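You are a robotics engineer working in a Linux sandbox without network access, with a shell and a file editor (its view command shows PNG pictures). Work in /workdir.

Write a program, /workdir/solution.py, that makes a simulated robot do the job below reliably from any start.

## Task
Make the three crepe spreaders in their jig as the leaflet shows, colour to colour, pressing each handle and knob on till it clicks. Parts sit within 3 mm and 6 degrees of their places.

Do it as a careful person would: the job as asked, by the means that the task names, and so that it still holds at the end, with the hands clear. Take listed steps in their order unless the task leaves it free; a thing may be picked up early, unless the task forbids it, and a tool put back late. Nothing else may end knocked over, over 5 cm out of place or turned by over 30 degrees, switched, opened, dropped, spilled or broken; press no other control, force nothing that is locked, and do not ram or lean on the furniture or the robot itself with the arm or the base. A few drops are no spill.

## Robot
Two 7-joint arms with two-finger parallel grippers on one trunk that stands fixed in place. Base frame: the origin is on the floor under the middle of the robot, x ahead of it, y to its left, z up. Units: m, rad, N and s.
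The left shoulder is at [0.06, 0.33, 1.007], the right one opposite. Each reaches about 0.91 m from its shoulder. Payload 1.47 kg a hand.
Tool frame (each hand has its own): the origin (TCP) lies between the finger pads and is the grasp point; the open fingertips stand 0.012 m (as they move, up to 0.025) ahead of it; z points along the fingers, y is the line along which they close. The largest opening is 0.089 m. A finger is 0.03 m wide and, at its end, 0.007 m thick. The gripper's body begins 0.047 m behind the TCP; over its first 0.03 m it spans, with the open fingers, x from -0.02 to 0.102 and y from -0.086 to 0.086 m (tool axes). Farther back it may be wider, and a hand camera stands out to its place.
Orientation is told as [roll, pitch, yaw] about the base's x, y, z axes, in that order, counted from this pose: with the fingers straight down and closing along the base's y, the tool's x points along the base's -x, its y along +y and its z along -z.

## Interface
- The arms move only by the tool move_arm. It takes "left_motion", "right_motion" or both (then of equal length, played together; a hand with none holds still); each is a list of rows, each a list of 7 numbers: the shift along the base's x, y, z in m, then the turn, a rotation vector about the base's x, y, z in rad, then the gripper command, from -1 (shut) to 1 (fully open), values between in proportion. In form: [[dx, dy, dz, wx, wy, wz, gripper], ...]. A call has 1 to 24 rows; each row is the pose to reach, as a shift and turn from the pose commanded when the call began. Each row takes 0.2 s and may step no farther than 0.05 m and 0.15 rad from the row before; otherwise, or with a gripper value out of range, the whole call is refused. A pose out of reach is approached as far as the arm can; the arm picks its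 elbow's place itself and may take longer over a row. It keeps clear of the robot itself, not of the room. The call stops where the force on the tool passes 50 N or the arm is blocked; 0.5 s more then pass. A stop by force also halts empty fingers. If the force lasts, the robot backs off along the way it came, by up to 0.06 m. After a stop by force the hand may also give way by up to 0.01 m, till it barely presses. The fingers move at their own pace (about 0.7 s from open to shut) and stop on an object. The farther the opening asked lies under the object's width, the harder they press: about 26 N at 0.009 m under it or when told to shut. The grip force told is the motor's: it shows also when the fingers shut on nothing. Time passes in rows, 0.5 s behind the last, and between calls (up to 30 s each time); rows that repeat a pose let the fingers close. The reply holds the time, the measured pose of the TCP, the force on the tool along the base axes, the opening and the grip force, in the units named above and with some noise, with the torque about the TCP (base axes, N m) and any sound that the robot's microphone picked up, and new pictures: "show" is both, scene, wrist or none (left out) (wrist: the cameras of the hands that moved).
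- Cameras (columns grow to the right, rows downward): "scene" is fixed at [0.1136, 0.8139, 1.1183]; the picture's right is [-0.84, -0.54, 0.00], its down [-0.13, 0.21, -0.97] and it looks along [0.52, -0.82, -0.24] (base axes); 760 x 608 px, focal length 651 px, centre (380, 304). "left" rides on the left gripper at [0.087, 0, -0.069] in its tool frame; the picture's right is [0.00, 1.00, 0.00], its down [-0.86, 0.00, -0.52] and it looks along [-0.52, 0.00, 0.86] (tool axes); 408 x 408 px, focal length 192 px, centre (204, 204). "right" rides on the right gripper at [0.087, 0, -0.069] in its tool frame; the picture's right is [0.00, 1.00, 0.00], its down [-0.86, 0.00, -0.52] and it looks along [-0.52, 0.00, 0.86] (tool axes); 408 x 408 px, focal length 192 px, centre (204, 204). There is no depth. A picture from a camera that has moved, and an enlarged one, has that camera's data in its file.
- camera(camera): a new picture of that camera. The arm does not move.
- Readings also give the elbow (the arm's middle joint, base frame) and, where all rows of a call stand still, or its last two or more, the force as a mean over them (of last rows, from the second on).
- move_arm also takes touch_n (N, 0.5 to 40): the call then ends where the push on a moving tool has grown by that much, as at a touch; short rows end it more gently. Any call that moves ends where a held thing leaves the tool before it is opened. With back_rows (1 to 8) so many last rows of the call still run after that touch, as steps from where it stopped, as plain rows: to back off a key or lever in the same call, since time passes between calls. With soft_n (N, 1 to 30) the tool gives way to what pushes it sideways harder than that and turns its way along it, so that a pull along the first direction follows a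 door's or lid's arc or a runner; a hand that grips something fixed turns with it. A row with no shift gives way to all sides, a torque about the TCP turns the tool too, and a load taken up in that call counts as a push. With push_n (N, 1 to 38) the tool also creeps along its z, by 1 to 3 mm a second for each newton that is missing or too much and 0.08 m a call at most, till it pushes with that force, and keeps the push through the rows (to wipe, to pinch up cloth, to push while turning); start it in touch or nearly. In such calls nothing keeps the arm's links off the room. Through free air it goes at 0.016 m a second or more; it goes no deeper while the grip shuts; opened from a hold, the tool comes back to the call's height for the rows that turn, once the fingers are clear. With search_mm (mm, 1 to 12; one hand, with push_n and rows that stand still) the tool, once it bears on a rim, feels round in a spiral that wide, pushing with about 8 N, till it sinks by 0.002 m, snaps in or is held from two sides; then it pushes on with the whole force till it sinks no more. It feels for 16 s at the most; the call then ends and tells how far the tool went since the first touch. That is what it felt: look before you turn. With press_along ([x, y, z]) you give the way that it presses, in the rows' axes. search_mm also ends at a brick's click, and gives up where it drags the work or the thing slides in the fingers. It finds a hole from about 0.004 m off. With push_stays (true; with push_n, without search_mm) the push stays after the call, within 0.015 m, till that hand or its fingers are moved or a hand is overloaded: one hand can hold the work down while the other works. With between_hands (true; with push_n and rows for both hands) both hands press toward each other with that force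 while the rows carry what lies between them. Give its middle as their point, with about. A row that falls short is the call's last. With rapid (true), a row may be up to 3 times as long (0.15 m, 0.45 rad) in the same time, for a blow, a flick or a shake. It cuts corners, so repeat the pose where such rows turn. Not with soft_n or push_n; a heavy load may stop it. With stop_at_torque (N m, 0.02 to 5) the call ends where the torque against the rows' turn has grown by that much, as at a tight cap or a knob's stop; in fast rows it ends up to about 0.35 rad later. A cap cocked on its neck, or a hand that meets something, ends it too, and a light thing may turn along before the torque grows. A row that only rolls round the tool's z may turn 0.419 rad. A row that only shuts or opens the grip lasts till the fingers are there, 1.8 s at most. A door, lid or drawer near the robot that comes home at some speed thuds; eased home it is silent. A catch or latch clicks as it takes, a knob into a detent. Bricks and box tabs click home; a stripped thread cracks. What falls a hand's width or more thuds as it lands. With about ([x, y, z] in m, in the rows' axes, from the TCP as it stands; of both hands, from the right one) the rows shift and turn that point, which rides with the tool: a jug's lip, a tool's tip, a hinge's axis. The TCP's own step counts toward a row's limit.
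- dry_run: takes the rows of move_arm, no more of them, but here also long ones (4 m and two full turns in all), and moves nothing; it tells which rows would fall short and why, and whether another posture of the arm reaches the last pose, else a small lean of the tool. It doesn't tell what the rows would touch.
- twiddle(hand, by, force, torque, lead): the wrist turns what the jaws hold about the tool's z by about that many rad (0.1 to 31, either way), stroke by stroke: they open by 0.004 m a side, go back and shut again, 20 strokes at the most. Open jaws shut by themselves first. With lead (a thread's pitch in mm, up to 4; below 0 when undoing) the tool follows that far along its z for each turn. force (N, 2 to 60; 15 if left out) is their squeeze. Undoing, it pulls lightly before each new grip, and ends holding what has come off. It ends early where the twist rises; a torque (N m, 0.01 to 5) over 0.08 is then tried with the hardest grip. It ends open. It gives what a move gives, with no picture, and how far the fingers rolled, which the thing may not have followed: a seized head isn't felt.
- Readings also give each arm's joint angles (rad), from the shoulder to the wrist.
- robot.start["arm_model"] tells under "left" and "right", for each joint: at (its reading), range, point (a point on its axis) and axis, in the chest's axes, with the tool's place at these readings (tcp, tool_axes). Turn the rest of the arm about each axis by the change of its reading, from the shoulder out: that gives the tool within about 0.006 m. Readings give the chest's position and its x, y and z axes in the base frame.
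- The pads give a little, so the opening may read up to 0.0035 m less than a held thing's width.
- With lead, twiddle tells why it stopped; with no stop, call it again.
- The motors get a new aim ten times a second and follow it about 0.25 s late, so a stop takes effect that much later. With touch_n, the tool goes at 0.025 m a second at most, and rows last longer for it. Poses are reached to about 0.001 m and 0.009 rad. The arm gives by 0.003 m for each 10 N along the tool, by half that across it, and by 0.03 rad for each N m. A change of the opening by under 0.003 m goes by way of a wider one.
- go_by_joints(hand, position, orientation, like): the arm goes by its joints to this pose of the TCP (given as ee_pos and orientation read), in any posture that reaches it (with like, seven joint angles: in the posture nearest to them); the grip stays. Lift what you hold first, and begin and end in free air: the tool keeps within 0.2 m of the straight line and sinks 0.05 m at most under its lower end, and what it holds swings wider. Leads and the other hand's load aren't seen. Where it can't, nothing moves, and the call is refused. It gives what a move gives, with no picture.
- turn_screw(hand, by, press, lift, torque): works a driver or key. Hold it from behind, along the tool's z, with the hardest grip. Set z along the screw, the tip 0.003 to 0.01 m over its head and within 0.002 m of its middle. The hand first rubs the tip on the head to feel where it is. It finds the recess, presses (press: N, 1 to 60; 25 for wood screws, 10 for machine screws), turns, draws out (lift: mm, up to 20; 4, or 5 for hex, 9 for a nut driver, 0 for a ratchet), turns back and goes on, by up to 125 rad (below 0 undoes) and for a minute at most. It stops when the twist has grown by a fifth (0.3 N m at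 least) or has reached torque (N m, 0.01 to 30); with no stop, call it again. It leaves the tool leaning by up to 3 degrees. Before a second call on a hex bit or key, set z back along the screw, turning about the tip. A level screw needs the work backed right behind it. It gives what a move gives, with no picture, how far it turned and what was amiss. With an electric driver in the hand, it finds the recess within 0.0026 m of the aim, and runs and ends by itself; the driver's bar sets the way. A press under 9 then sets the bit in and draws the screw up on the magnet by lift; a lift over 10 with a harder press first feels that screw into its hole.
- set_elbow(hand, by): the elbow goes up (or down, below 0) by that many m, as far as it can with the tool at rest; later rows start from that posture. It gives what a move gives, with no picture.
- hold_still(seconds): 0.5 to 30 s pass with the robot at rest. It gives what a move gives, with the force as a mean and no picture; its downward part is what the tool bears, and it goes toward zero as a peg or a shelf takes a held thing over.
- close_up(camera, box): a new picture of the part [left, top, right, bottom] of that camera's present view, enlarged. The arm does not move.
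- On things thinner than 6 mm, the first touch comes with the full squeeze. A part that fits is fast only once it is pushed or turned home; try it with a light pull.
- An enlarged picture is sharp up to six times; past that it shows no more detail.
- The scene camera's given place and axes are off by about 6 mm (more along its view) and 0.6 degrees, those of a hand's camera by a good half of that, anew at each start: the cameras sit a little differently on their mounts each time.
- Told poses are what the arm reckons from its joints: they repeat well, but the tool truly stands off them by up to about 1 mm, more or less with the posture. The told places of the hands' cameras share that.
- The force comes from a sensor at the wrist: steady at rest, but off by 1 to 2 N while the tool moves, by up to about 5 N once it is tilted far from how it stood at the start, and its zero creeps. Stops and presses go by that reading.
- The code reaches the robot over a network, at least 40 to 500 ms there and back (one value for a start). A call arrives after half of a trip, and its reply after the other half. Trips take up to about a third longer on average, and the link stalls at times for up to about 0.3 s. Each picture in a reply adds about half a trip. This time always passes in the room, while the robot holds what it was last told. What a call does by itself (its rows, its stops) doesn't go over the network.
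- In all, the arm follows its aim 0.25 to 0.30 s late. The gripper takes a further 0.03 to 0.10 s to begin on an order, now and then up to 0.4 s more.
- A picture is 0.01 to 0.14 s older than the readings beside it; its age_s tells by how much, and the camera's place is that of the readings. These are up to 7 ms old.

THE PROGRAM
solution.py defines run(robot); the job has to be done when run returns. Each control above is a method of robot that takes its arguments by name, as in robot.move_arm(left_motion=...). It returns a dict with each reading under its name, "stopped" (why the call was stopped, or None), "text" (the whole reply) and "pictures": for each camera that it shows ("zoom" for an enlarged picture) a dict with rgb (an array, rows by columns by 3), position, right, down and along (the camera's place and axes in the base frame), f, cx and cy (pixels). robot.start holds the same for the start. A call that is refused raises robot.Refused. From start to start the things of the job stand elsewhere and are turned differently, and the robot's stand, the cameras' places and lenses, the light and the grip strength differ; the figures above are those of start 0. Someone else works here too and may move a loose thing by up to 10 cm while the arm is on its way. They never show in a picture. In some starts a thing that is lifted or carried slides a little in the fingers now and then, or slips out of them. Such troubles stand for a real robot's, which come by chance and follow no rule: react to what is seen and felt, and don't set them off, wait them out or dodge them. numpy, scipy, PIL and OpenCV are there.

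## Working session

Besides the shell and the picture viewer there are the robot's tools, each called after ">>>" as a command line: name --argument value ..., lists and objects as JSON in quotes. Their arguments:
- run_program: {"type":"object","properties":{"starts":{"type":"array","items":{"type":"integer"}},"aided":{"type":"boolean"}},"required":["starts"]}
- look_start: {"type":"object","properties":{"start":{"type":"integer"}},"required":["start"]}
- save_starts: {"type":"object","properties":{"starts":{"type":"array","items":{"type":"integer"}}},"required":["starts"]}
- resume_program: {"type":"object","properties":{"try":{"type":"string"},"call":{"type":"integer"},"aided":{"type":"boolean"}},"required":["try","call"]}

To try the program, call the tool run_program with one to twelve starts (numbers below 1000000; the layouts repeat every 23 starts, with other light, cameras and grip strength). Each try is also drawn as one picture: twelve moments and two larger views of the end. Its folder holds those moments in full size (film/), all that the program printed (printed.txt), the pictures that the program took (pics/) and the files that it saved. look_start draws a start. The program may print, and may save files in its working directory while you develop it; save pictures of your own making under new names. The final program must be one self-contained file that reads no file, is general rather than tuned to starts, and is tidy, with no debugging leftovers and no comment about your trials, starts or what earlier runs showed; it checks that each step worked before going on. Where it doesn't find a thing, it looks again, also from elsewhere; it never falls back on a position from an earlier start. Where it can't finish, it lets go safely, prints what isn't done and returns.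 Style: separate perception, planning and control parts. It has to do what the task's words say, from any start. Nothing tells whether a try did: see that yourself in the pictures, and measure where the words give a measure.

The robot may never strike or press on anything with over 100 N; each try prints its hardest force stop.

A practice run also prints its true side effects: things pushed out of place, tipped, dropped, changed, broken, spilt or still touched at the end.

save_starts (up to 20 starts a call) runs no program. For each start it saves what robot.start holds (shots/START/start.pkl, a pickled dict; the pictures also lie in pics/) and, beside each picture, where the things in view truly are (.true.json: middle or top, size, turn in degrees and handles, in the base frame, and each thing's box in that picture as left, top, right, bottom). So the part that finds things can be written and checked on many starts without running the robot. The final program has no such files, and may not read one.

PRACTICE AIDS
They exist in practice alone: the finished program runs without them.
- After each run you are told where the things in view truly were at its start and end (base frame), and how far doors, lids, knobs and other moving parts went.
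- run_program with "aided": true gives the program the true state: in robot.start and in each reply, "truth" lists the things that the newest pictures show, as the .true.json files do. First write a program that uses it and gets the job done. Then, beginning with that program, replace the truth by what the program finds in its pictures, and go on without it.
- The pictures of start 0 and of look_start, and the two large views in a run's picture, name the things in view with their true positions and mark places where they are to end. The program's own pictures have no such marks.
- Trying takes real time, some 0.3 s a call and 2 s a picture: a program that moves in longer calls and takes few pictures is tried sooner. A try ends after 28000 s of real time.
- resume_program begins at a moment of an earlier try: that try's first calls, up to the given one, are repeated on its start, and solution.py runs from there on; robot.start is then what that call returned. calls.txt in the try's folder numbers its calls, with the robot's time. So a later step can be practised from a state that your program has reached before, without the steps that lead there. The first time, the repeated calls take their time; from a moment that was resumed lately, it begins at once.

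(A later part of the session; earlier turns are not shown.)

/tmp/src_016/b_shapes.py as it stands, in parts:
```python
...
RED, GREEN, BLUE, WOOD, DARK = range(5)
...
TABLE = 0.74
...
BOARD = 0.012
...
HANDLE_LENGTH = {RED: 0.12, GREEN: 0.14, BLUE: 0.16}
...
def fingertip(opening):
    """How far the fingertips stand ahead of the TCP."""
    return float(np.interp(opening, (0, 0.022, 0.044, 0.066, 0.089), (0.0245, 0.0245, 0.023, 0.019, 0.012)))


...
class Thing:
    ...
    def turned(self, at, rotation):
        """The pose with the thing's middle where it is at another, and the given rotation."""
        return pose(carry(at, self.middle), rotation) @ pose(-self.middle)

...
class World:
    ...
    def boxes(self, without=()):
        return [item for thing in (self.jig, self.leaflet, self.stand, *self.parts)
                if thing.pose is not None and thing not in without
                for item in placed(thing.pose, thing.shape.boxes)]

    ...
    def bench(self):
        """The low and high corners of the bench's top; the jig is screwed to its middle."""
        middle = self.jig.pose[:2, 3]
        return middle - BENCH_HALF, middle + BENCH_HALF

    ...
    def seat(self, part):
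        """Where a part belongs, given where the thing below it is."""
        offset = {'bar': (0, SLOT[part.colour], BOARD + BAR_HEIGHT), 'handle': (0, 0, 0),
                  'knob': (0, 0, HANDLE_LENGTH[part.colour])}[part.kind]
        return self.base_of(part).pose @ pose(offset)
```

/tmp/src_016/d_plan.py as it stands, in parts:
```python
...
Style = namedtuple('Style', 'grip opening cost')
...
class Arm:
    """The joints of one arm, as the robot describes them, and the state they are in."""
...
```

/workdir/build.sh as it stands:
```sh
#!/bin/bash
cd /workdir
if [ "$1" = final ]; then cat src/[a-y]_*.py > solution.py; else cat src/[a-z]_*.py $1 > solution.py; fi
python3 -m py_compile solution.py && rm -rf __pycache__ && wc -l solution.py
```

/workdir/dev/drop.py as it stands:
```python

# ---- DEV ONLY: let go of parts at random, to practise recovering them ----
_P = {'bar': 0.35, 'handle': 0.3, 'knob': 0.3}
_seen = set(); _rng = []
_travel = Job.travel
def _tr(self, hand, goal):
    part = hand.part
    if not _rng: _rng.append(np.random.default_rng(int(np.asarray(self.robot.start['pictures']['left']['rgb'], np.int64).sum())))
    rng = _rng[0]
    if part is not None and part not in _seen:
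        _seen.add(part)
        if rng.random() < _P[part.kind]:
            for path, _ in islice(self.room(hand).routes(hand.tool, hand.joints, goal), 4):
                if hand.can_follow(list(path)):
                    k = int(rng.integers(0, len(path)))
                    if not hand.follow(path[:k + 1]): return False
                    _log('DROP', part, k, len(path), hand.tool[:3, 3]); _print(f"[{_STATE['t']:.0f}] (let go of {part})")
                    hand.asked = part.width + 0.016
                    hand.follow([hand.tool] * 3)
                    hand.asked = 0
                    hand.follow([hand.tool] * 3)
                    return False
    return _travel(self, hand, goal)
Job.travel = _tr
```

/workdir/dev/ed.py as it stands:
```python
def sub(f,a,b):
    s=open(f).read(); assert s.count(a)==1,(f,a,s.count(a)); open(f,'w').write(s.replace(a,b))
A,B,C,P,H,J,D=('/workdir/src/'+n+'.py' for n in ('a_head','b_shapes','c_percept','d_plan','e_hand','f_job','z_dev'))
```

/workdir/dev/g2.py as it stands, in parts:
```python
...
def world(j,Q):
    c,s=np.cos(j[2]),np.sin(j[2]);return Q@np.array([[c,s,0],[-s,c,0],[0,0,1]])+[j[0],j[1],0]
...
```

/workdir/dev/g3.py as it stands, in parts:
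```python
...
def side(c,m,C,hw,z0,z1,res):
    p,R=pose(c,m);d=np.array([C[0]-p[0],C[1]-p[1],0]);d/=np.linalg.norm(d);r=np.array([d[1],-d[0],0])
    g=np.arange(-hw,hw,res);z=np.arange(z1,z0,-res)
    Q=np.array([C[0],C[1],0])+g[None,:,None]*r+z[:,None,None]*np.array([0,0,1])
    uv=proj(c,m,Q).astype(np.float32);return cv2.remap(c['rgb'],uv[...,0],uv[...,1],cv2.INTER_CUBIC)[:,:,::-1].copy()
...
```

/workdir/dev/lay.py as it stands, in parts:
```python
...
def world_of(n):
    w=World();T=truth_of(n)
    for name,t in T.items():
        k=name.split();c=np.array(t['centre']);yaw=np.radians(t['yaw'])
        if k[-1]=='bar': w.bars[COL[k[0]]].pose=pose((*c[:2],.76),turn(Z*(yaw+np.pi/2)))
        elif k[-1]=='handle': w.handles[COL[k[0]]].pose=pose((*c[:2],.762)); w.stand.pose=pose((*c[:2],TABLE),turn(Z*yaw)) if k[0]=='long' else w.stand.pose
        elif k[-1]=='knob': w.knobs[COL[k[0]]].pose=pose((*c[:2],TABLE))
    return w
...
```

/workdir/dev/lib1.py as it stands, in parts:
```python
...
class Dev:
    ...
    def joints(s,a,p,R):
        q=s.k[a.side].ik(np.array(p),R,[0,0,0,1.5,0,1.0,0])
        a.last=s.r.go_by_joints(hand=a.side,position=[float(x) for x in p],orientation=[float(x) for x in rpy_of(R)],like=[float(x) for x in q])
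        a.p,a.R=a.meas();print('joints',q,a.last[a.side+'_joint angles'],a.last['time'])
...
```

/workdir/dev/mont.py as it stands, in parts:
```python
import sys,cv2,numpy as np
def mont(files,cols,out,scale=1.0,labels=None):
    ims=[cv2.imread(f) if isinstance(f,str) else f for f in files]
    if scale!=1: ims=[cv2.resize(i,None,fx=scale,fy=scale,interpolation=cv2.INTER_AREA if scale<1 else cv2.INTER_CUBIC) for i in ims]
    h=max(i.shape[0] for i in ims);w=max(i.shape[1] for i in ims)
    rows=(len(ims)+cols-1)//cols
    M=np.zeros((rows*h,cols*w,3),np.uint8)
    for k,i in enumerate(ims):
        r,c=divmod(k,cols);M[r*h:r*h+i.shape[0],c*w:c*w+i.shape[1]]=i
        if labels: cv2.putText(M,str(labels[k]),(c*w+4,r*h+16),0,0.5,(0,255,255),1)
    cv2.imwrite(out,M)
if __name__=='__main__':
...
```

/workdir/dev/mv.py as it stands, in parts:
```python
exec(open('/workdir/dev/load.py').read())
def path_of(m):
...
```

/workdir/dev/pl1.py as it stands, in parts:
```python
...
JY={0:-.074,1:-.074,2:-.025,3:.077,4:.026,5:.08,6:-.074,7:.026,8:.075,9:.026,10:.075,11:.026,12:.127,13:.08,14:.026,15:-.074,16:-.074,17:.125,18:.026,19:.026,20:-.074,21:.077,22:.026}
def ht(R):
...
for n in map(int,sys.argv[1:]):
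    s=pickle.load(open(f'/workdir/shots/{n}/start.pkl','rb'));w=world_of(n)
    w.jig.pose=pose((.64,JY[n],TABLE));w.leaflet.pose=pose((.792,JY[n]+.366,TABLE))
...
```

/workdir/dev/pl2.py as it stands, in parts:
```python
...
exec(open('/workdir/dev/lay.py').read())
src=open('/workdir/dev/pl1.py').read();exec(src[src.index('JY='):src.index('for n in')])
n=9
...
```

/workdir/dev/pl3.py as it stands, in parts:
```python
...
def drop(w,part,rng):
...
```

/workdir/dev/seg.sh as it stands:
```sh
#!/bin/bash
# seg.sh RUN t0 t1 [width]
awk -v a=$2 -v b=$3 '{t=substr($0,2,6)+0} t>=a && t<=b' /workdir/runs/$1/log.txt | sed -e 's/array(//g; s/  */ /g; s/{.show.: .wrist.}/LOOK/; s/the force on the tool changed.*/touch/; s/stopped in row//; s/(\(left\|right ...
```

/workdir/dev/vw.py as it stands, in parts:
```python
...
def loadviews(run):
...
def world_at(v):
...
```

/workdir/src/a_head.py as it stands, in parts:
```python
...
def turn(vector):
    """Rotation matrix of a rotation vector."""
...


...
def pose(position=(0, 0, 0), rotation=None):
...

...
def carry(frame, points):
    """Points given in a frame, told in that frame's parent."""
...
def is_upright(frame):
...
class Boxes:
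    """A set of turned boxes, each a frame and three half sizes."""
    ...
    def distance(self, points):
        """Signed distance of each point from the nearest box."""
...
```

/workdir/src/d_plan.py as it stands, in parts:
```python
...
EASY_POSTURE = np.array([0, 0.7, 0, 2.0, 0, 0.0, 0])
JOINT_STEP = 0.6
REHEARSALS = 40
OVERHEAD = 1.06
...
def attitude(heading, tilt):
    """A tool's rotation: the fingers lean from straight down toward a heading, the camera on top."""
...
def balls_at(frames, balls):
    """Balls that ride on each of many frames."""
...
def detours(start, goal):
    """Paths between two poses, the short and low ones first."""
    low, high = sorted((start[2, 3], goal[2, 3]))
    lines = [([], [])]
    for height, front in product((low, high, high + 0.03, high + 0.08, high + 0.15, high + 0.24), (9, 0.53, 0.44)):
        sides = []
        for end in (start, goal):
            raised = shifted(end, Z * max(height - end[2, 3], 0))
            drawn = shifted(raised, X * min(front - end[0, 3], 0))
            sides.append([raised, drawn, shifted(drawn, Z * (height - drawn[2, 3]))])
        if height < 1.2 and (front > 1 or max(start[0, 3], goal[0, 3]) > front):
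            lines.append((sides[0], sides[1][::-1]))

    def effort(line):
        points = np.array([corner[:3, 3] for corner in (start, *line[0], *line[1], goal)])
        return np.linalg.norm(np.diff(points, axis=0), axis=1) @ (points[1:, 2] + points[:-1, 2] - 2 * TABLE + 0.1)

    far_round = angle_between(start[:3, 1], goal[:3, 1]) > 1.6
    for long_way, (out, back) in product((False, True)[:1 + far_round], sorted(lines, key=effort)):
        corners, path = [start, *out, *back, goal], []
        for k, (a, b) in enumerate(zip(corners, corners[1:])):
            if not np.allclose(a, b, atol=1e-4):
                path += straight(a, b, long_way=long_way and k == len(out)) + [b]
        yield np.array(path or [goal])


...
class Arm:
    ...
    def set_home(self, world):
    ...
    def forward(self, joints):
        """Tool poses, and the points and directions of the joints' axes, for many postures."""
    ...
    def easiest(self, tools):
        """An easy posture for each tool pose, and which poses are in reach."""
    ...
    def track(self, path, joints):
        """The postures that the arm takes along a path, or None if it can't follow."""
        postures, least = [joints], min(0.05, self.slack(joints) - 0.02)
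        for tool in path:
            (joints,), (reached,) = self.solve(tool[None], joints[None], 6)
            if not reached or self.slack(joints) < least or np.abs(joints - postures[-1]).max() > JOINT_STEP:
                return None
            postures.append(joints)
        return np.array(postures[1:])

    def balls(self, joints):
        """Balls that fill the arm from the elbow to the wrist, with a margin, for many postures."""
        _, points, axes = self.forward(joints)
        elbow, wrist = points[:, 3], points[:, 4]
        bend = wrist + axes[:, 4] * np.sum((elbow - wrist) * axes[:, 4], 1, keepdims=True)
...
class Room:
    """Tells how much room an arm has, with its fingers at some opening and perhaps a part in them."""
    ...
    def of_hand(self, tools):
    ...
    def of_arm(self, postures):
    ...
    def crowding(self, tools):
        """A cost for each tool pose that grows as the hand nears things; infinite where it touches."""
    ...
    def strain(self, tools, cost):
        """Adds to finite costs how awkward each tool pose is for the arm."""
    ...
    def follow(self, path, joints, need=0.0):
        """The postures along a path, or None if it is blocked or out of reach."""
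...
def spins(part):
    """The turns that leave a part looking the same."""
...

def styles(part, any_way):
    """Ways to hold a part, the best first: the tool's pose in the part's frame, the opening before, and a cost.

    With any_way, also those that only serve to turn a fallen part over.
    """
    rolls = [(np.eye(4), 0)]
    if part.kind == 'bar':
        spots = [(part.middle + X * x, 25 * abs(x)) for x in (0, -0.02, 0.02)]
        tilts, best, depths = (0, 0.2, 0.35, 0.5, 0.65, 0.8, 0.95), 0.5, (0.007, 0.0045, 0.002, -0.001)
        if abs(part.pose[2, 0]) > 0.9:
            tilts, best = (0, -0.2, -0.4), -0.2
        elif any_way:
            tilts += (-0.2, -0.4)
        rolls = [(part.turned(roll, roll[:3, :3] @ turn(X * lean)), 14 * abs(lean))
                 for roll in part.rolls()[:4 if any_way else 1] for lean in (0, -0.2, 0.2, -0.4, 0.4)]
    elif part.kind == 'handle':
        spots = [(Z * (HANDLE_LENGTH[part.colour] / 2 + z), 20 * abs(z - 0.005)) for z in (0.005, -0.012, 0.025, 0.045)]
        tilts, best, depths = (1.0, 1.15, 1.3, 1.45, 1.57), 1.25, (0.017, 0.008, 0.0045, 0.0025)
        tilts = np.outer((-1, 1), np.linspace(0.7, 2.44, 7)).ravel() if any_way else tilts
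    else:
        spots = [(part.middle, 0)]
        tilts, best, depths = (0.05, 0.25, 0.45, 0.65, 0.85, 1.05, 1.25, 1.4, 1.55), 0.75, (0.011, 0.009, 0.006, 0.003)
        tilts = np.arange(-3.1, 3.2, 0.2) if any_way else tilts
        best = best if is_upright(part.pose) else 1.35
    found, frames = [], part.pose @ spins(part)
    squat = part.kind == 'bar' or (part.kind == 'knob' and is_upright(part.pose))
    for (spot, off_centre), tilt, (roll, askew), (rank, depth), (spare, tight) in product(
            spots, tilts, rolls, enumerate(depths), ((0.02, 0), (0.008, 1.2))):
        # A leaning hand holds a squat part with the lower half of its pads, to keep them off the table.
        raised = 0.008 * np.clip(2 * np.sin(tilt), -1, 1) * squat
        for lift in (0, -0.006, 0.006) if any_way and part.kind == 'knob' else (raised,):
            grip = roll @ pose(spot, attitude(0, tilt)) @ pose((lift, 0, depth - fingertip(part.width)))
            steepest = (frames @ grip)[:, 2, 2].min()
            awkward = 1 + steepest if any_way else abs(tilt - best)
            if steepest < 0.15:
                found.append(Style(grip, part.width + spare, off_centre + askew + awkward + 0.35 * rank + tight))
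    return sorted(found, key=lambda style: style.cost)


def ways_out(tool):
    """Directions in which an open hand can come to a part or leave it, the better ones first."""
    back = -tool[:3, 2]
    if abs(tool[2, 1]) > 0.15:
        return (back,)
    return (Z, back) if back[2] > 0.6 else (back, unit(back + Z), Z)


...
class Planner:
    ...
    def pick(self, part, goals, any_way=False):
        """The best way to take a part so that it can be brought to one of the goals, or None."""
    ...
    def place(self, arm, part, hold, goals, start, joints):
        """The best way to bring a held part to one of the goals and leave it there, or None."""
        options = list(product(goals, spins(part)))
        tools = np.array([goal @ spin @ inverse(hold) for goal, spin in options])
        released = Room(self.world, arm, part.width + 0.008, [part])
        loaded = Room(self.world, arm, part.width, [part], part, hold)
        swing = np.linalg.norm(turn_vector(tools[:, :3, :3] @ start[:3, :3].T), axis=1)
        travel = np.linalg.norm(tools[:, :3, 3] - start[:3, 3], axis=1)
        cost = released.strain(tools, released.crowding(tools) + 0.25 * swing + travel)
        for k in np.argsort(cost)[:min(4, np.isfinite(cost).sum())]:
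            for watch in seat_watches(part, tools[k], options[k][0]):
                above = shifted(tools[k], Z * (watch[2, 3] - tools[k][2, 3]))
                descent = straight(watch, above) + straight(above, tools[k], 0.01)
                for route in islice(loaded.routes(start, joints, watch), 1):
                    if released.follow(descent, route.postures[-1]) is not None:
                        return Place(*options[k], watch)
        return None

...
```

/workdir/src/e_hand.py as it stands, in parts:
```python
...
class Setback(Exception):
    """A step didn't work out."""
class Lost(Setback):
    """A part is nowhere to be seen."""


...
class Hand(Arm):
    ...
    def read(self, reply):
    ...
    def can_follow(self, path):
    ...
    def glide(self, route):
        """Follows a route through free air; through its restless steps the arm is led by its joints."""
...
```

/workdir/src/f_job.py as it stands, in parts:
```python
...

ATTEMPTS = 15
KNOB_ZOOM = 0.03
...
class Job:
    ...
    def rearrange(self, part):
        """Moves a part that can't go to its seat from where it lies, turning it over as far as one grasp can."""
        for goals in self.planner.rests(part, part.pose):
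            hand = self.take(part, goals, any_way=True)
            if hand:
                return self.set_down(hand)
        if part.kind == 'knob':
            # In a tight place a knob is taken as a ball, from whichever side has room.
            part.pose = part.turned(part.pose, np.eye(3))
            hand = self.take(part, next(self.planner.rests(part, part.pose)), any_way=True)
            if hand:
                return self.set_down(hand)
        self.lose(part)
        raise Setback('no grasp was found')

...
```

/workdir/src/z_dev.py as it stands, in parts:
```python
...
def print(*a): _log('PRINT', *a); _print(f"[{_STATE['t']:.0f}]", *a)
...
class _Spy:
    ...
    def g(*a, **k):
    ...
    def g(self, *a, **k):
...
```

```bash
cd /workdir && export OMP_NUM_THREADS=1 OPENBLAS_NUM_THREADS=1 && python3 - <<'EOF'
exec(open('/workdir/dev/ed.py').read())
sub(P,'JOINT_STEP = 0.6\n','')
sub(P,''' or np.abs(joints - postures[-1]).max() > JOINT_STEP:
                return None
            postures.append(joints)
        return np.array(postures[1:])
''',''':
                return None
            postures.append(joints)
        postures = np.array(postures)
        ends, middles = (self.forward(some)[0][:, :3, 3] for some in (postures, (postures[1:] + postures[:-1]) / 2))
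        strays = np.linalg.norm(middles - (ends[1:] + ends[:-1]) / 2, axis=1)
        return postures[1:] if strays.max() < 0.012 else None
''')
EOF
(timeout 400 python3 dev/pl1.py 0 1 2 3 4 5 6 7 8 9 10 11 > /tmp/a.txt & timeout 400 python3 dev/pl1.py 12 13 14 15 16 17 18 19 20 21 22 > /tmp/b.txt; wait); cat /tmp/a.txt /tmp/b.txt | wc -l; cat /tmp/a.txt /tmp/b.txt | awk '$NF>3.5 || /NO PLAN/ || /place None/' | cut -c1-220; cat /tmp/a.txt /tmp/b.txt | awk '{s+=$NF; n+=($(NF-1)>0); l+=$(NF-1)} END{print s, n, l}'; grep -h "PICK" runs/015*/log.txt | grep -o '([0-9.]*s)$' | tr -d '(s)' | sort -n | tail -8
```

```text
207
0 red knob right pick [-0.52  0.85] tcp [-0.004   0.0023  0.0292] open 0.02 place [-0.26  0.85] q [ 0.3  0.6 -0.   2.6  0.7 -0.9  0.1] [ 0.4 -0.1 -0.1  2.1  2.2 -0.8 -1.7] led 0 5.4
2 blue knob right pick [-1.57  0.85] tcp [0.     0.0047 0.0292] open 0.02 place [-1.31  0.85] q [ 1.8  1.1 -1.2  2.6  0.5  0.6  1.6] [ 1.6  1.  -1.8  2.1  0.2  1.2  1.3] led 0 4.4
5 green knob right pick [0.52 0.65] tcp [-0.0014 -0.0008  0.0299] open 0.02 place [-0.    0.65] q [ 0.1  0.5  0.2  2.5 -0.3 -0.5 -0. ] [-0.4 -0.1  0.6  1.9 -2.8 -0.7  2.6] led 10 8.4
6 red knob right pick [-0.79  0.85] tcp [-0.0033  0.0033  0.0292] open 0.02 place [-0.26  0.85] q [ 0.2  0.6 -0.   2.6  1.  -0.9  0.1] [ 0.3 -0.1 -0.1  2.2  2.1 -0.9 -1.5] led 0 18.0
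8 red knob right pick [-0.52  0.85] tcp [-0.004   0.0023  0.0292] open 0.02 place [0.52 0.85] q [ 0.4  0.6  0.1  2.6  1.  -0.9  0.1] [ 0.5 -0.1  0.   2.2  2.1 -0.9 -1.5] led 0 76.5
9 red knob right pick [-0.79  0.85] tcp [-0.0033  0.0033  0.0292] open 0.02 place [0.26 0.85] q [ 0.3  0.6 -0.   2.6  1.  -0.9  0.1] [ 0.3 -0.1 -0.1  2.1  2.1 -0.9 -1.5] led 0 63.0
14 red knob right pick [0.79 0.65] tcp [-0.0012 -0.0012  0.0299] open 0.02 place [0.79 0.65] q [ 0.3  0.4  0.2  2.7 -0.3 -0.6 -0.1] [-0.1 -0.1  0.5  1.9 -2.8 -0.7  2.6] led 10 3.9
14 green knob right pick [-1.31  0.85] tcp [-0.0012  0.0045  0.0292] open 0.02 place [-0.    0.85] q [ 1.7  1.1 -1.2  2.6  0.6  0.3  1.3] [ 1.8  1.  -2.   2.3  0.2  0.9  1. ] led 0 6.9
17 green knob right pick [1.05 0.65] tcp [-0.0008 -0.0014  0.0299] open 0.02 place [1.05 0.65] q [ 0.2  0.5  0.3  2.5 -0.5 -0.4 -0.1] [-0.1 -0.   0.6  1.9 -2.6 -0.8  2.2] led 3 21.9
18 blue knob right pick [1.05 0.65] tcp [-0.0008 -0.0014  0.0299] open 0.02 place [1.57 0.65] q [ 0.5  0.5  0.3  2.4 -0.3 -0.4 -0.1] [-1.2  0.4  2.   2.2 -0.4  0.5  0.1] led 4 3.6
441.9 35 161
4.8
5.1
6.0
6.4
6.7
9.2
12.0
13.4
```

```bash
cd /workdir && export OMP_NUM_THREADS=1 OPENBLAS_NUM_THREADS=1 && cat > /tmp/pf.py <<'EOF'
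import sys,collections
n=int(sys.argv[1]);name=sys.argv[2];sys.argv=sys.argv[:1]
exec(open('/workdir/dev/pl1.py').read())
s=pickle.load(open(f'/workdir/shots/{n}/start.pkl','rb'));w=world_of(n)
w.jig.pose=pose((.64,JY[n],TABLE));w.leaflet.pose=pose((.792,JY[n]+.366,TABLE))
arms=[Arm(s,a) for a in('left','right')]
for a in arms: a.set_home(w); a.tool,a.joints=a.home,a.home_joints
P=Planner(w,arms);part=next(p for p in w.parts if str(p)==name)
for p in w.parts[:w.parts.index(part)]: p.pose=w.seat(p)
print(part.pose[:3,3],'wall',w.bench()[0][1])
K=collections.Counter()
_f=Room.follow
def f(self,path,joints,need=0.):
    if np.any(self.of_hand(path)<need): K['hand']+=1;return None
    p=self.arm.track(path,joints)
    if p is None: K['track']+=1;return None
    if self.of_arm(p).min()<min(0,self.of_arm(joints[None])[0]-.003): K['arm']+=1;return None
    K['ok']+=1;return p
Room.follow=f
_r=Planner.rehearse
def r(self,arm,part,grip,opening,goals):
    K.clear();t=time.time();x=_r(self,arm,part,grip,opening,goals);T=part.pose@grip
    print(arm.side,ht(T),arm.easiest(T[None])[0][0].round(1),bool(x),dict(K),round(time.time()-t,1));return x
Planner.rehearse=r
P.pick(part,[w.seat(part)])
EOF
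python3 /tmp/pf.py 8 "red knob" > /tmp/a.txt & python3 /tmp/pf.py 17 "green knob" > /tmp/b.txt; wait; cat /tmp/a.txt /tmp/b.txt
```

```text
[ 0.493 -0.318  0.74 ] wall -0.525
left [-1.05  0.85] [ 0.9  1.   0.1  1.5 -0.1 -0.2 -0.1] False {'ok': 11, 'hand': 20} 0.9
right [-0.52  0.65] [ 0.5  0.4 -0.1  2.6  1.1 -0.6 -0.1] False {'ok': 1, 'hand': 107, 'track': 349} 23.6
right [-0.26  0.65] [ 0.3  0.4 -0.1  2.8  0.5 -0.6  0. ] False {'ok': 1, 'hand': 107, 'track': 349} 16.7
left [-1.83  0.85] [ 0.4  1.3  0.8  1.1  0.1  0.5 -1.4] False {'ok': 1, 'hand': 456} 9.9
right [-0.52  0.85] [ 0.4  0.6  0.1  2.6  1.  -0.9  0.1] True {'ok': 7, 'hand': 88, 'track': 195} 10.1
[ 0.439 -0.005  0.74 ] wall -0.475
right [0.79 0.65] [ 0.5  0.4  0.1  2.6 -0.1 -0.5 -0.1] False {'ok': 5, 'hand': 29, 'track': 105, 'arm': 11} 5.0
right [1.05 0.65] [ 0.2  0.5  0.3  2.5 -0.5 -0.4 -0.1] True {'ok': 6, 'hand': 71, 'arm': 175, 'track': 6} 5.0
```

```bash
cd /workdir && export OMP_NUM_THREADS=1 OPENBLAS_NUM_THREADS=1 && (timeout 540 python3 dev/pl3.py bar 0 14 > /tmp/a.txt & timeout 540 python3 dev/pl3.py bar 14 14 > /tmp/b.txt; wait); cat /tmp/a.txt /tmp/b.txt | cut -c1-260
```

```text
0 19 green bar OK (0.556,0.206,0.750 t180 h-2.5) l+20 d8 t90E1.2 (0.410,0.130,0.816 t90 h0.1) -> l+20 d5 tau0.20 3s
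1 10 green bar OK (0.644,-0.057,0.764 t90 h-1.1) l+20 d7 t90E-0.0 (0.620,0.400,0.816 t90 h-1.1) -> l+20 d3 tau0.20 5s
2 19 red bar OK (0.664,0.173,0.778 t90 h1.2) l+20 d7 t90E-0.0 (0.590,0.250,0.801 t90 h-1.1) -> r+20 d-1 tau0.56 63s
3 18 red bar OK (0.697,0.242,0.778 t90 h3.0) -> l+8 d-1 tau0.44 0s
4 16 blue bar OK (0.694,0.152,0.778 t90 h-1.2) -> r+8 d-5 tau0.44 0s
5 15 blue bar OK (0.626,0.024,0.784 t90 h2.6) l+20 d7 t90E1.2 (0.410,0.370,0.831 t90 h0.1) -> r+20 d4 tau0.40 9s
6 10 green bar OK (0.410,-0.067,0.752 t90 h-2.0) l+20 d7 t90E-1.2 (0.410,-0.050,0.816 t90 h1.9) -> r+20 d4 tau0.40 10s
7 21 green bar OK (0.618,-0.012,0.776 t180 h0.0) r+20 d7 t90E-0.8 (0.440,-0.140,0.816 t90 h-1.9) -> l+20 d4 tau0.40 8s
8 16 red bar OK (0.586,0.075,0.778 t90 h2.7) l+20 d7 t90E-0.4 (0.530,0.220,0.801 t90 h-1.5) -> r+20 d2 tau0.20 8s
9 9 blue bar OK (0.535,0.194,0.762 t180 h-0.9) l+20 d7 t90E0.8 (0.500,0.310,0.831 t90 h-0.3) -> r+20 d2 tau0.44 28s
10 17 blue bar OK (0.625,0.167,0.782 t0 h-2.0) -> l+20 d7 tau0.00 0s
11 3 red bar OK (0.742,0.175,0.776 t180 h0.4) l+20 d7 t90E0.8 (0.470,0.130,0.801 t90 h-0.3) -> r+20 d4 tau0.40 5s
12 14 red bar OK (0.660,0.130,0.764 t90 h-2.1) r+20 d7 t90E-0.8 (0.470,-0.260,0.801 t90 h2.3) -> l+20 d7 tau0.40 9s
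13 20 blue bar OK (0.639,-0.057,0.782 t180 h-2.4) r+20 d7 t90E-1.2 (0.410,-0.260,0.831 t90 h1.9) -> r+20 d2 tau0.44 23s
14 3 blue bar OK (0.596,0.051,0.784 t90 h-1.5) l+20 d7 t90E-1.2 (0.620,0.310,0.831 t90 h1.9) -> l+20 d5 tau0.00 13s
15 21 blue bar OK (0.584,-0.061,0.782 t0 h-1.8) -> r+20 d4 tau0.50 0s
16 12 green bar OK (0.642,0.177,0.762 t0 h-0.8) -> l+20 d7 tau0.00 0s
17 17 blue bar OK (0.636,0.120,0.784 t90 h2.7) -> l+20 d2 tau0.44 0s
18 20 green bar OK (0.601,0.022,0.784 t90 h-2.2) l+20 d7 t90E0.8 (0.620,0.280,0.816 t90 h-0.3) -> r+20 d4 tau0.40 12s
19 13 green bar OK (0.636,-0.007,0.764 t90 h-1.4) l+20 d7 t90E-1.2 (0.410,0.220,0.816 t90 h-2.3) -> l+20 d7 tau0.56 35s
20 20 red bar OK (0.731,0.197,0.750 t0 h0.6) -> r+20 d4 tau0.50 0s
21 6 blue bar OK (0.519,0.092,0.776 t180 h2.7) l+20 d7 t90E-1.2 (0.500,0.310,0.831 t90 h1.9) l+20 d4 t90E-0.8 (0.620,0.310,0.831 t90 h2.3) l+20 d4 t0 (0.500,0.310,0.750 t0 h-0.8) -> l+20 d5 tau0.35 29s
22 17 green bar OK (0.529,0.289,0.750 t180 h-0.9) l+20 d5 t90E1.2 (0.560,0.250,0.816 t90 h-1.9) l+20 d7 t90E1.2 (0.680,0.310,0.816 t90 h-1.9) -> l+20 d2 tau0.20 93s
23 0 blue bar OK (0.647,-0.059,0.782 t180 h1.3) r+20 d7 t90E-1.2 (0.500,0.310,0.831 t90 h-2.3) l+20 d4 t90E-0.8 (0.620,0.310,0.831 t90 h-1.9) l+20 d4 t0 (0.500,0.310,0.750 t0 h2.4) -> l+20 d5 tau0.35 50s
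24 8 red bar OK (0.581,0.194,0.752 t90 h-0.8) l+20 d7 t90E-1.2 (0.680,0.430,0.801 t90 h1.9) -> l+20 d2 tau0.20 7s
25 11 red bar OK (0.653,0.233,0.750 t0 h-0.1) -> l+20 d14 tau0.50 1s
26 19 green bar OK (0.571,0.274,0.752 t90 h-2.3) l+20 d7 t90E1.2 (0.620,0.340,0.816 t90 h0.1) -> l+20 d2 tau0.20 5s
27 0 blue bar OK (0.696,0.100,0.784 t90 h0.1) -> l+20 d-1 tau0.53 0s
```

```bash
cd /workdir && export OMP_NUM_THREADS=1 OPENBLAS_NUM_THREADS=1 && dev/seg.sh 016_start68 655 730 220 | grep -v '#' && cat > /tmp/k68.py <<'EOF'
exec(open('/workdir/dev/vw.py').read())
V=loadviews('016_start68');v=[v for v in V if v.d['t']>=700][0];w=world_at(v)
k=w.knobs[GREEN];k.pose=pose((.697,.062,.765),turn(Z*float(sys.argv[1]))@turn(Y*1.571))@pose(-k.middle)
arms=[Arm(_s,a) for a in('left','right')]
for a in arms: a.set_home(w); a.tool,a.joints=a.home,a.home_joints
P=Planner(w,arms)
k.pose=k.turned(k.pose,np.eye(3))
for tilt in (0,.15,.3,.5,.7,.9):
  row=[]
  for h in np.arange(-3,3.1,.5)*np.pi/3:
    T=pose(carry(k.pose,k.middle),attitude(h,tilt))@pose((0,0,.006-fingertip(.026)))
    R=Room(w,arms[0],.034,[k]);b=balls_at(T[None],R.hand)[0];g=R.things.distance(b[:,:3])-b[:,3];i=g.argmin()
    row.append(f"{g[i]*1000:4.0f}{'f' if R.hand[i,2]>-.02 else 'k' if R.hand[i,2]>-.06 else 'b'}"+''.join(a.side[0] if np.isfinite(Room(w,a,.034,[k]).strain(T[None],np.zeros(1))[0]) else '-' for a in arms))
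  print(tilt,*row)
EOF
python3 /tmp/k68.py 0
```

```text
[ 656.1] DROP green knob 21 27 [0.6113 0.0404 1.0013]
[ 659.2] PRINT green knob: it slipped out
[ 659.2] FREE_HANDS
[ 659.2] RELEASE
[ 662.8] FIT_PART green knob
[ 662.8] FIND green knob
[ 667.8] find_anyhow green knob v[71] None TRUE c=[0.697, 0.062, 0.765] tilt=90 (0.4s)
[ 675.5] find_anyhow green knob v[72] p=[0.7011 0.0627 0.7521] z=[-0.04 0.075 0.996] yaw=0.1 sup=0.79 pnt=0.78 n=15 e=0.50 TRUE c=[0.697, 0.062, 0.765] tilt=90 err=[3.5 1.8 1.5] (0.1s)
[ 675.5] fit_turned_knob green knob v[73] p=[0.7097 0.0709 0.7654] z=[-0.735 -0.678 -0.015] yaw=129.5 sup=0.95 pnt=0.94 n=123 e=0.23 TRUE c=[0.697, 0.062, 0.765] tilt=90 err=[ 2.1 -1. 0.2] (0.6s)
[ 686.0] find_anyhow green knob v[74] p=[0.702 0.0593 0.753 ] z=[-0.128 0.273 0.953] yaw=1.2 sup=0.89 pnt=0.88 n=24 e=0.38 TRUE c=[0.697, 0.062, 0.765] tilt=90 err=[3.2 1.3 1.9] (0.2s)
[ 686.0] fit_turned_knob green knob v[75] p=[0.7127 0.0724 0.7641] z=[-0.728 -0.684 -0.05 ] yaw=83.6 sup=0.71 pnt=0.70 n=113 e=0.41 TRUE c=[0.697, 0.062, 0.765] tilt=90 err=[ 5.2 0.5 -1.6] (0.7s)
[ 686.0] fit_turned_knob green knob v[73, 75] p=[0.7091 0.0714 0.7676] z=[-0.732 -0.681 -0.033] yaw=124.7 sup=0.82 pnt=0.82 n=239 e=0.42 TRUE c=[0.697, 0.062, 0.765] tilt=90 err=[ 1.5 -0.5 2.1] (1.3s)
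[ 686.0] fit_sightings green knob ([0.6985, 0.0615, 0.7671]), [-0.732, -0.681, -0.033])) TRUE c=[0.697, 0.062, 0.765] tilt=90
[ 686.0] PICK green knob None (0.2s)
[ 686.0] REARRANGE green knob
[ 686.0] PICK green knob None (2.0s)
[ 686.0] PICK green knob None (2.5s)
[ 686.0] PICK green knob None (22.7s)
[ 686.0] PRINT green knob: no grasp was found
[ 686.0] FREE_HANDS
[ 686.0] FIT_PART green knob
[ 686.0] FIND green knob
[ 715.6] find_anyhow green knob v[76] p=[0.6986 0.0631 0.7707] z=[ 0.013 -0.021 1. ] yaw=-0.6 sup=0.94 pnt=0.93 n=17 e=0.44 TRUE c=[0.697, 0.062, 0.765] tilt=90 err=[ 1.8 0.8 20.2] (0.1s)
[ 715.6] fit_turned_knob green knob v[77] p=[0.7098 0.0719 0.7646] z=[-0.734 -0.678 0.015] yaw=-65.4 sup=1.00 pnt=1.00 n=121 e=0.21 TRUE c=[0.697, 0.062, 0.765] tilt=90 err=[ 2.2 0.1 -0.2] (0.5s)
[ 725.5] find_anyhow green knob v[78] p=[0.6934 0.0573 0.7639] z=[-0.29 0.209 0.934] yaw=10.5 sup=0.80 pnt=0.79 n=24 e=0.43 TRUE c=[0.697, 0.062, 0.765] tilt=90 err=[-7.8 -1.7 12.5] (0.1s)
[ 725.5] fit_turned_knob green knob v[79] p=[0.7118 0.072 0.7644] z=[-0.728 -0.684 -0.037] yaw=-33.8 sup=0.72 pnt=0.72 n=116 e=0.37 TRUE c=[0.697, 0.062, 0.765] tilt=90 err=[ 4.2 0.1 -1.1] (0.6s)
[ 725.5] fit_turned_knob green knob v[77, 79] p=[0.7097 0.0717 0.7656] z=[-0.737 -0.675 0.041] yaw=-52.7 sup=0.80 pnt=0.80 n=227 e=0.38 TRUE c=[0.697, 0.062, 0.765] tilt=90 err=[ 2. -0.1 1.2] (0.7s)
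[ 725.5] fit_sightings green knob ([0.699 , 0.0619, 0.7662]), [-0.737, -0.675, 0.041])) TRUE c=[0.697, 0.062, 0.765] tilt=90
[ 725.5] PICK green knob None (0.2s)
[ 725.5] REARRANGE green knob
[ 725.5] PICK green knob None (1.7s)
[ 725.5] PICK green knob None (2.3s)
[ 725.5] PICK green knob None (8.9s)
[ 725.5] PRINT green knob: no grasp was found
[ 725.5] FREE_HANDS
[ 725.5] FIT_PART green knob
[ 725.5] FIND green knob
0   -7f--  -16bl-   -6fl-   -5kl-  -17kl-  -14bl-   -7fl-  -15bl-   -7bl-   -5kl-  -17kl-  -11bl-   -7f--
0.15   -7f--  -24bl-   -7kl-   -9bl-  -13bl-  -21bl-  -15blr  -21blr  -15blr  -10bl-  -12k--  -23b--   -7f--
0.3   -8f--  -32b--   -7bl-  -12bl-  -29bl-  -29blr  -32blr  -32blr  -29bl-  -12b--  -12b--  -19b--   -8f--
0.5   -9f--   -9b--   -6fl-  -11bl-  -40bl-  -42blr  -33blr  -34blr  -35b--  -20k--   -6f--   -9f--   -9f--
0.7  -10f--   -6f--   -3f--  -16kl-  -40bl-  -45blr  -35blr  -31blr  -44b--  -16b--   -9f--  -11f--  -10f--
0.9  -11f--   -6f--   -2f--  -18kl-  -35bl-  -34blr  -23blr  -28blr  -43blr   -9b--   -9f--  -11f--  -11f--
```

```bash
cd /workdir && export OMP_NUM_THREADS=1 OPENBLAS_NUM_THREADS=1 && cat > /tmp/kmap.py <<'EOF'
exec(open('/workdir/dev/load.py').read())
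w=World();w.jig.pose=pose((.64,.025,TABLE));w.leaflet.pose=pose((.792,.391,TABLE))
for p in w.parts[:7]: p.pose=w.seat(p)
k=w.knobs[GREEN]
arms=[Arm(_s,a) for a in('left','right')]
for a in arms: a.set_home(w)
def fam(tilts,leans,depths,spare):
    return np.array([pose(rotation=turn(Z*h)@turn(X*l)@attitude(0,t))@pose((0,0,d-fingertip(.026))) for h in np.arange(24)*np.pi/12 for t in tilts for l in leans for d in depths]),.026+spare
F={'A':fam(np.arange(-.5,1.4,.2),[0],(.009,.003),.008),
   'B':fam(np.arange(-.3,1.,.2),(-.3,-.15,.15,.3),(.006,.003),.008),
   'C':fam(np.arange(-.3,1.,.2),(-.45,-.3,0,.3,.45),(0,),.008),
   'D':fam(np.arange(-.3,1.,.2),(-.6,-.45,-.3,0,.3,.45,.6),(-.002,),.006)}
B=Boxes(w.boxes())
for y in eval(sys.argv[1]):
    row=''
    for x in np.arange(-.12,.121,.01):
        c=np.array([.64+x,.025+y,TABLE+BOARD+.013])
        if B.distance(c[None])[0]<.0125: row+='#';continue
        for name,(G,op) in F.items():
            T=G.copy();T[:,:3,3]+=c;cr=Room(w,arms[0],op).crowding(T)
            if any(np.isfinite(Room(w,a,op).strain(T,cr)).any() for a in arms): row+=name.replace('A','.');break
        else: row+='X'
    print('%6.3f'%y,row,flush=True)
EOF
python3 /tmp/kmap.py "(.125,.118,.11,.06,.053,.047,.0425,.038,.032,.025)" > /tmp/a.txt & python3 /tmp/kmap.py "(-.025,-.032,-.038,-.0425,-.047,-.053,-.06,-.11,-.118,-.125)" > /tmp/b.txt; wait; cat /tmp/a.txt /tmp/b.txt
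```

```text
 0.125 .........................
 0.118 .........................
 0.110 ....######CCCCC######....
 0.060 ....######DXDXX######....
 0.053 .......CCCCCCDDXXX.......
 0.047 ........BBBCCDXXBB.......
 0.043 .........B...CDXDB.......
 0.038 .......BB.CCCDXXBBB......
 0.032 ......CCCCBCDDDCCCC......
 0.025 ...#####CDDXXXDDC#####...
-0.025 ...#####CDDXXXDXD#####...
-0.032 ......CCCCBCCDDXCCC......
-0.038 ..........CCCDXXCB.......
-0.043 .............CXXBB.......
-0.047 ..........BCCDXXBD.......
-0.053 ......CCBBBCCDDXCCCCB....
-0.060 .######CCCDXXXXXDC######.
-0.110 .######C.CCCCCCC.C######.
-0.118 .........................
-0.125 .........................
```

```bash
cd /workdir && export OMP_NUM_THREADS=1 OPENBLAS_NUM_THREADS=1 && python3 - <<'EOF'
exec(open('/workdir/dev/ed.py').read())
s=open(P).read();a=s.index('def styles(part');b=s.index('def ways_out(')
s=s[:a]+'''def styles(part, any_way):
    """Ways to hold a part, the best first: the tool's pose in the part's frame, the opening before, and a cost.

    With any_way, also those that only serve to turn a fallen part over or to get it out of a tight place.
    """
    rolls, leans, lifts = [np.eye(4)], (0,), (0,)
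    if part.kind == 'bar':
        spots = [(part.middle + X * x, 25 * abs(x)) for x in (0, -0.02, 0.02)]
        tilts, best, depths = (0, 0.2, 0.35, 0.5, 0.65, 0.8, 0.95), 0.5, (0.007, 0.0045, 0.002, -0.001)
        rolls = part.rolls() if any_way else rolls
        if abs(part.pose[2, 0]) > 0.9:
            tilts, best = (0, -0.2, -0.4), -0.2
        else:
            tilts, leans = tilts + (-0.2, -0.4) * any_way, (0, -0.2, 0.2, -0.4, 0.4)
    elif part.kind == 'handle':
        spots = [(Z * (HANDLE_LENGTH[part.colour] / 2 + z), 20 * abs(z - 0.005)) for z in (0.005, -0.012, 0.025, 0.045)]
        tilts, best, depths = (1.0, 1.15, 1.3, 1.45, 1.57), 1.25, (0.017, 0.008, 0.0045, 0.0025)
        tilts = np.outer((-1, 1), np.linspace(0.7, 2.44, 7)).ravel() if any_way else tilts
    else:
        spots = [(part.middle, 0)]
        tilts, best, depths = (0.05, 0.25, 0.45, 0.65, 0.85, 1.05, 1.25, 1.4, 1.55), 0.75, (0.011, 0.009, 0.006, 0.003)
        best = best if is_upright(part.pose) else 1.35
        if any_way and is_upright(part.pose):
            tilts, depths = np.arange(-0.5, 1.2, 0.2), (0.011, 0.007, 0.003, 0.0005, -0.0015)
            leans = (0, -0.15, 0.15, -0.3, 0.3, -0.45, 0.45)
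        elif any_way:
            tilts, lifts = np.arange(-3.1, 3.2, 0.2), (0, -0.006, 0.006)
    found, frames = [], part.pose @ spins(part)
    squat = part.kind == 'bar' or (part.kind == 'knob' and is_upright(part.pose))
    for roll, lean in product(rolls, leans):
        side = part.turned(roll, roll[:3, :3] @ turn(X * lean))
        askew = abs(lean) * (14 if part.kind == 'bar' else 3)
        for (spot, off_centre), tilt, lift, (rank, depth), (spare, tight) in product(
                spots, tilts, lifts, enumerate(depths), ((0.02, 0), (0.008, 1.2))):
            # A leaning hand holds a squat part with the lower half of its pads, to keep them off the table.
            lift += 0.008 * np.clip(2 * np.sin(tilt), -1, 1) * squat
            grip = side @ pose(spot, attitude(0, tilt)) @ pose((lift, 0, depth - fingertip(part.width)))
            steepest = (frames @ grip)[:, 2, 2].min()
            awkward = 1 + steepest if any_way else abs(tilt - best)
            if steepest < 0.15:
                found.append(Style(grip, part.width + spare, off_centre + askew + awkward + 0.35 * rank + tight))
    return sorted(found, key=lambda style: style.cost)


'''+s[b:]
open(P,'w').write(s)
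sub(P,'product((low, high, high + 0.03,','product((low, low + 0.03, high, high + 0.03,')
sub(J,'ATTEMPTS = 15','ATTEMPTS = 21')
sub(J,"raise Setback('no grasp was found')","raise Lost('no grasp was found')")
sub(H,'"""A part is nowhere to be seen."""','"""A part is nowhere to be seen, or lies where no hand can take it."""')
s=open('/workdir/dev/drop.py').read()
s=s.replace("for path, _ in islice(","for route in islice(").replace("if hand.can_follow(list(path)):","path = route.path\n                if hand.can_follow(list(path)):").replace("hand.follow(path[:k + 1])","hand.glide(Route(path[:k + 1], route.postures[:k + 1]))")
open('/workdir/dev/drop.py','w').write(s)
open('/workdir/dev/drop_bars.py','w').write(s+'''
_P.update(bar=0.8)
_fp = Job.fit_part
def _only(self, part):
    if part.kind != 'bar': raise KeyboardInterrupt
    return _fp(self, part)
Job.fit_part = _only
_jr = Job.run
def _run2(self):
    try: return _jr(self)
    except KeyboardInterrupt: return [p for p in self.world.bars.values() if not p.fitted]
Job.run = _run2
''')
EOF
(timeout 300 python3 dev/pl3.py knob 0 12 jig > /tmp/a.txt & timeout 300 python3 dev/pl3.py knob 12 12 jig > /tmp/b.txt; wait); cat /tmp/a.txt /tmp/b.txt | cut -c1-200; ./build.sh dev/drop_bars.py
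```

```text
0 19 green knob FAIL (0.661,0.046,0.765 t90 h-1.2) ball 20s
1 10 green knob FAIL (0.648,-0.034,0.766 t149 h2.8) ball 25s
2 19 red knob OK (0.600,0.148,0.765 t90 h-1.7) -> l+20 d6 tau1.55 1s
3 18 red knob OK (0.587,0.145,0.765 t90 h2.7) -> l+20 d11 tau1.40 2s
4 16 blue knob OK (0.700,-0.150,0.754 t0 h0.0) -> r+20 d6 tau0.85 1s
5 15 blue knob OK (0.622,-0.176,0.753 t90 h-2.2) -> r+20 d9 tau1.40 1s
6 10 green knob OK (0.609,-0.026,0.765 t90 h-2.3) ball l+8 d-2 t90E2.4 (0.440,-0.020,0.753 t90 h-0.7) -> r+20 d11 tau1.55 22s
7 21 green knob OK (0.719,0.055,0.765 t90 h-0.8) l+20 d9 t90E2.4 (0.680,0.220,0.753 t90 h-0.7) -> l+20 d9 tau1.40 123s
8 16 red knob OK (0.737,0.049,0.766 t149 h2.5) l+20 d6 t90E-3.1 (0.680,0.220,0.753 t90 h0.0) -> l+20 d9 tau1.40 33s
9 9 blue knob OK (0.553,-0.184,0.754 t149 h-1.4) r+20 d6 t90E-3.1 (0.560,-0.230,0.753 t90 h0.0) -> r+20 d9 tau1.40 1s
10 17 blue knob OK (0.569,-0.036,0.765 t90 h1.4) -> r+20 d9 tau1.55 0s
11 3 red knob OK (0.642,0.118,0.765 t90 h-1.3) l+20 d3 t90E2.4 (0.650,0.220,0.753 t90 h-0.7) -> l+20 d11 tau1.55 1s
12 14 red knob OK (0.634,0.171,0.753 t90 h-2.1) -> l+20 d9 tau1.40 0s
13 20 blue knob OK (0.663,-0.184,0.754 t0 h0.0) -> r+20 d11 tau0.65 1s
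14 3 blue knob OK (0.612,-0.044,0.766 t0 h0.0) -> l+8 d6 tau0.85 2s
15 21 blue knob OK (0.703,-0.116,0.765 t90 h0.9) r+20 d3 t90E-2.4 (0.440,-0.140,0.753 t90 h0.7) -> r+20 d11 tau1.55 4s
16 12 green knob OK (0.686,0.035,0.766 t149 h-0.2) ball l+20 d1 t149 (0.680,0.220,0.754 t149 h-0.2) l+20 d6 t90E-3.1 (0.680,0.220,0.753 t90 h0.0) -> l+20 d9 tau1.40 34s
17 17 blue knob OK (0.620,-0.144,0.765 t90 h2.2) -> r+20 d11 tau1.55 1s
18 20 green knob FAIL (0.683,-0.044,0.765 t90 h-2.7) ball 198s
2164 solution.py
```

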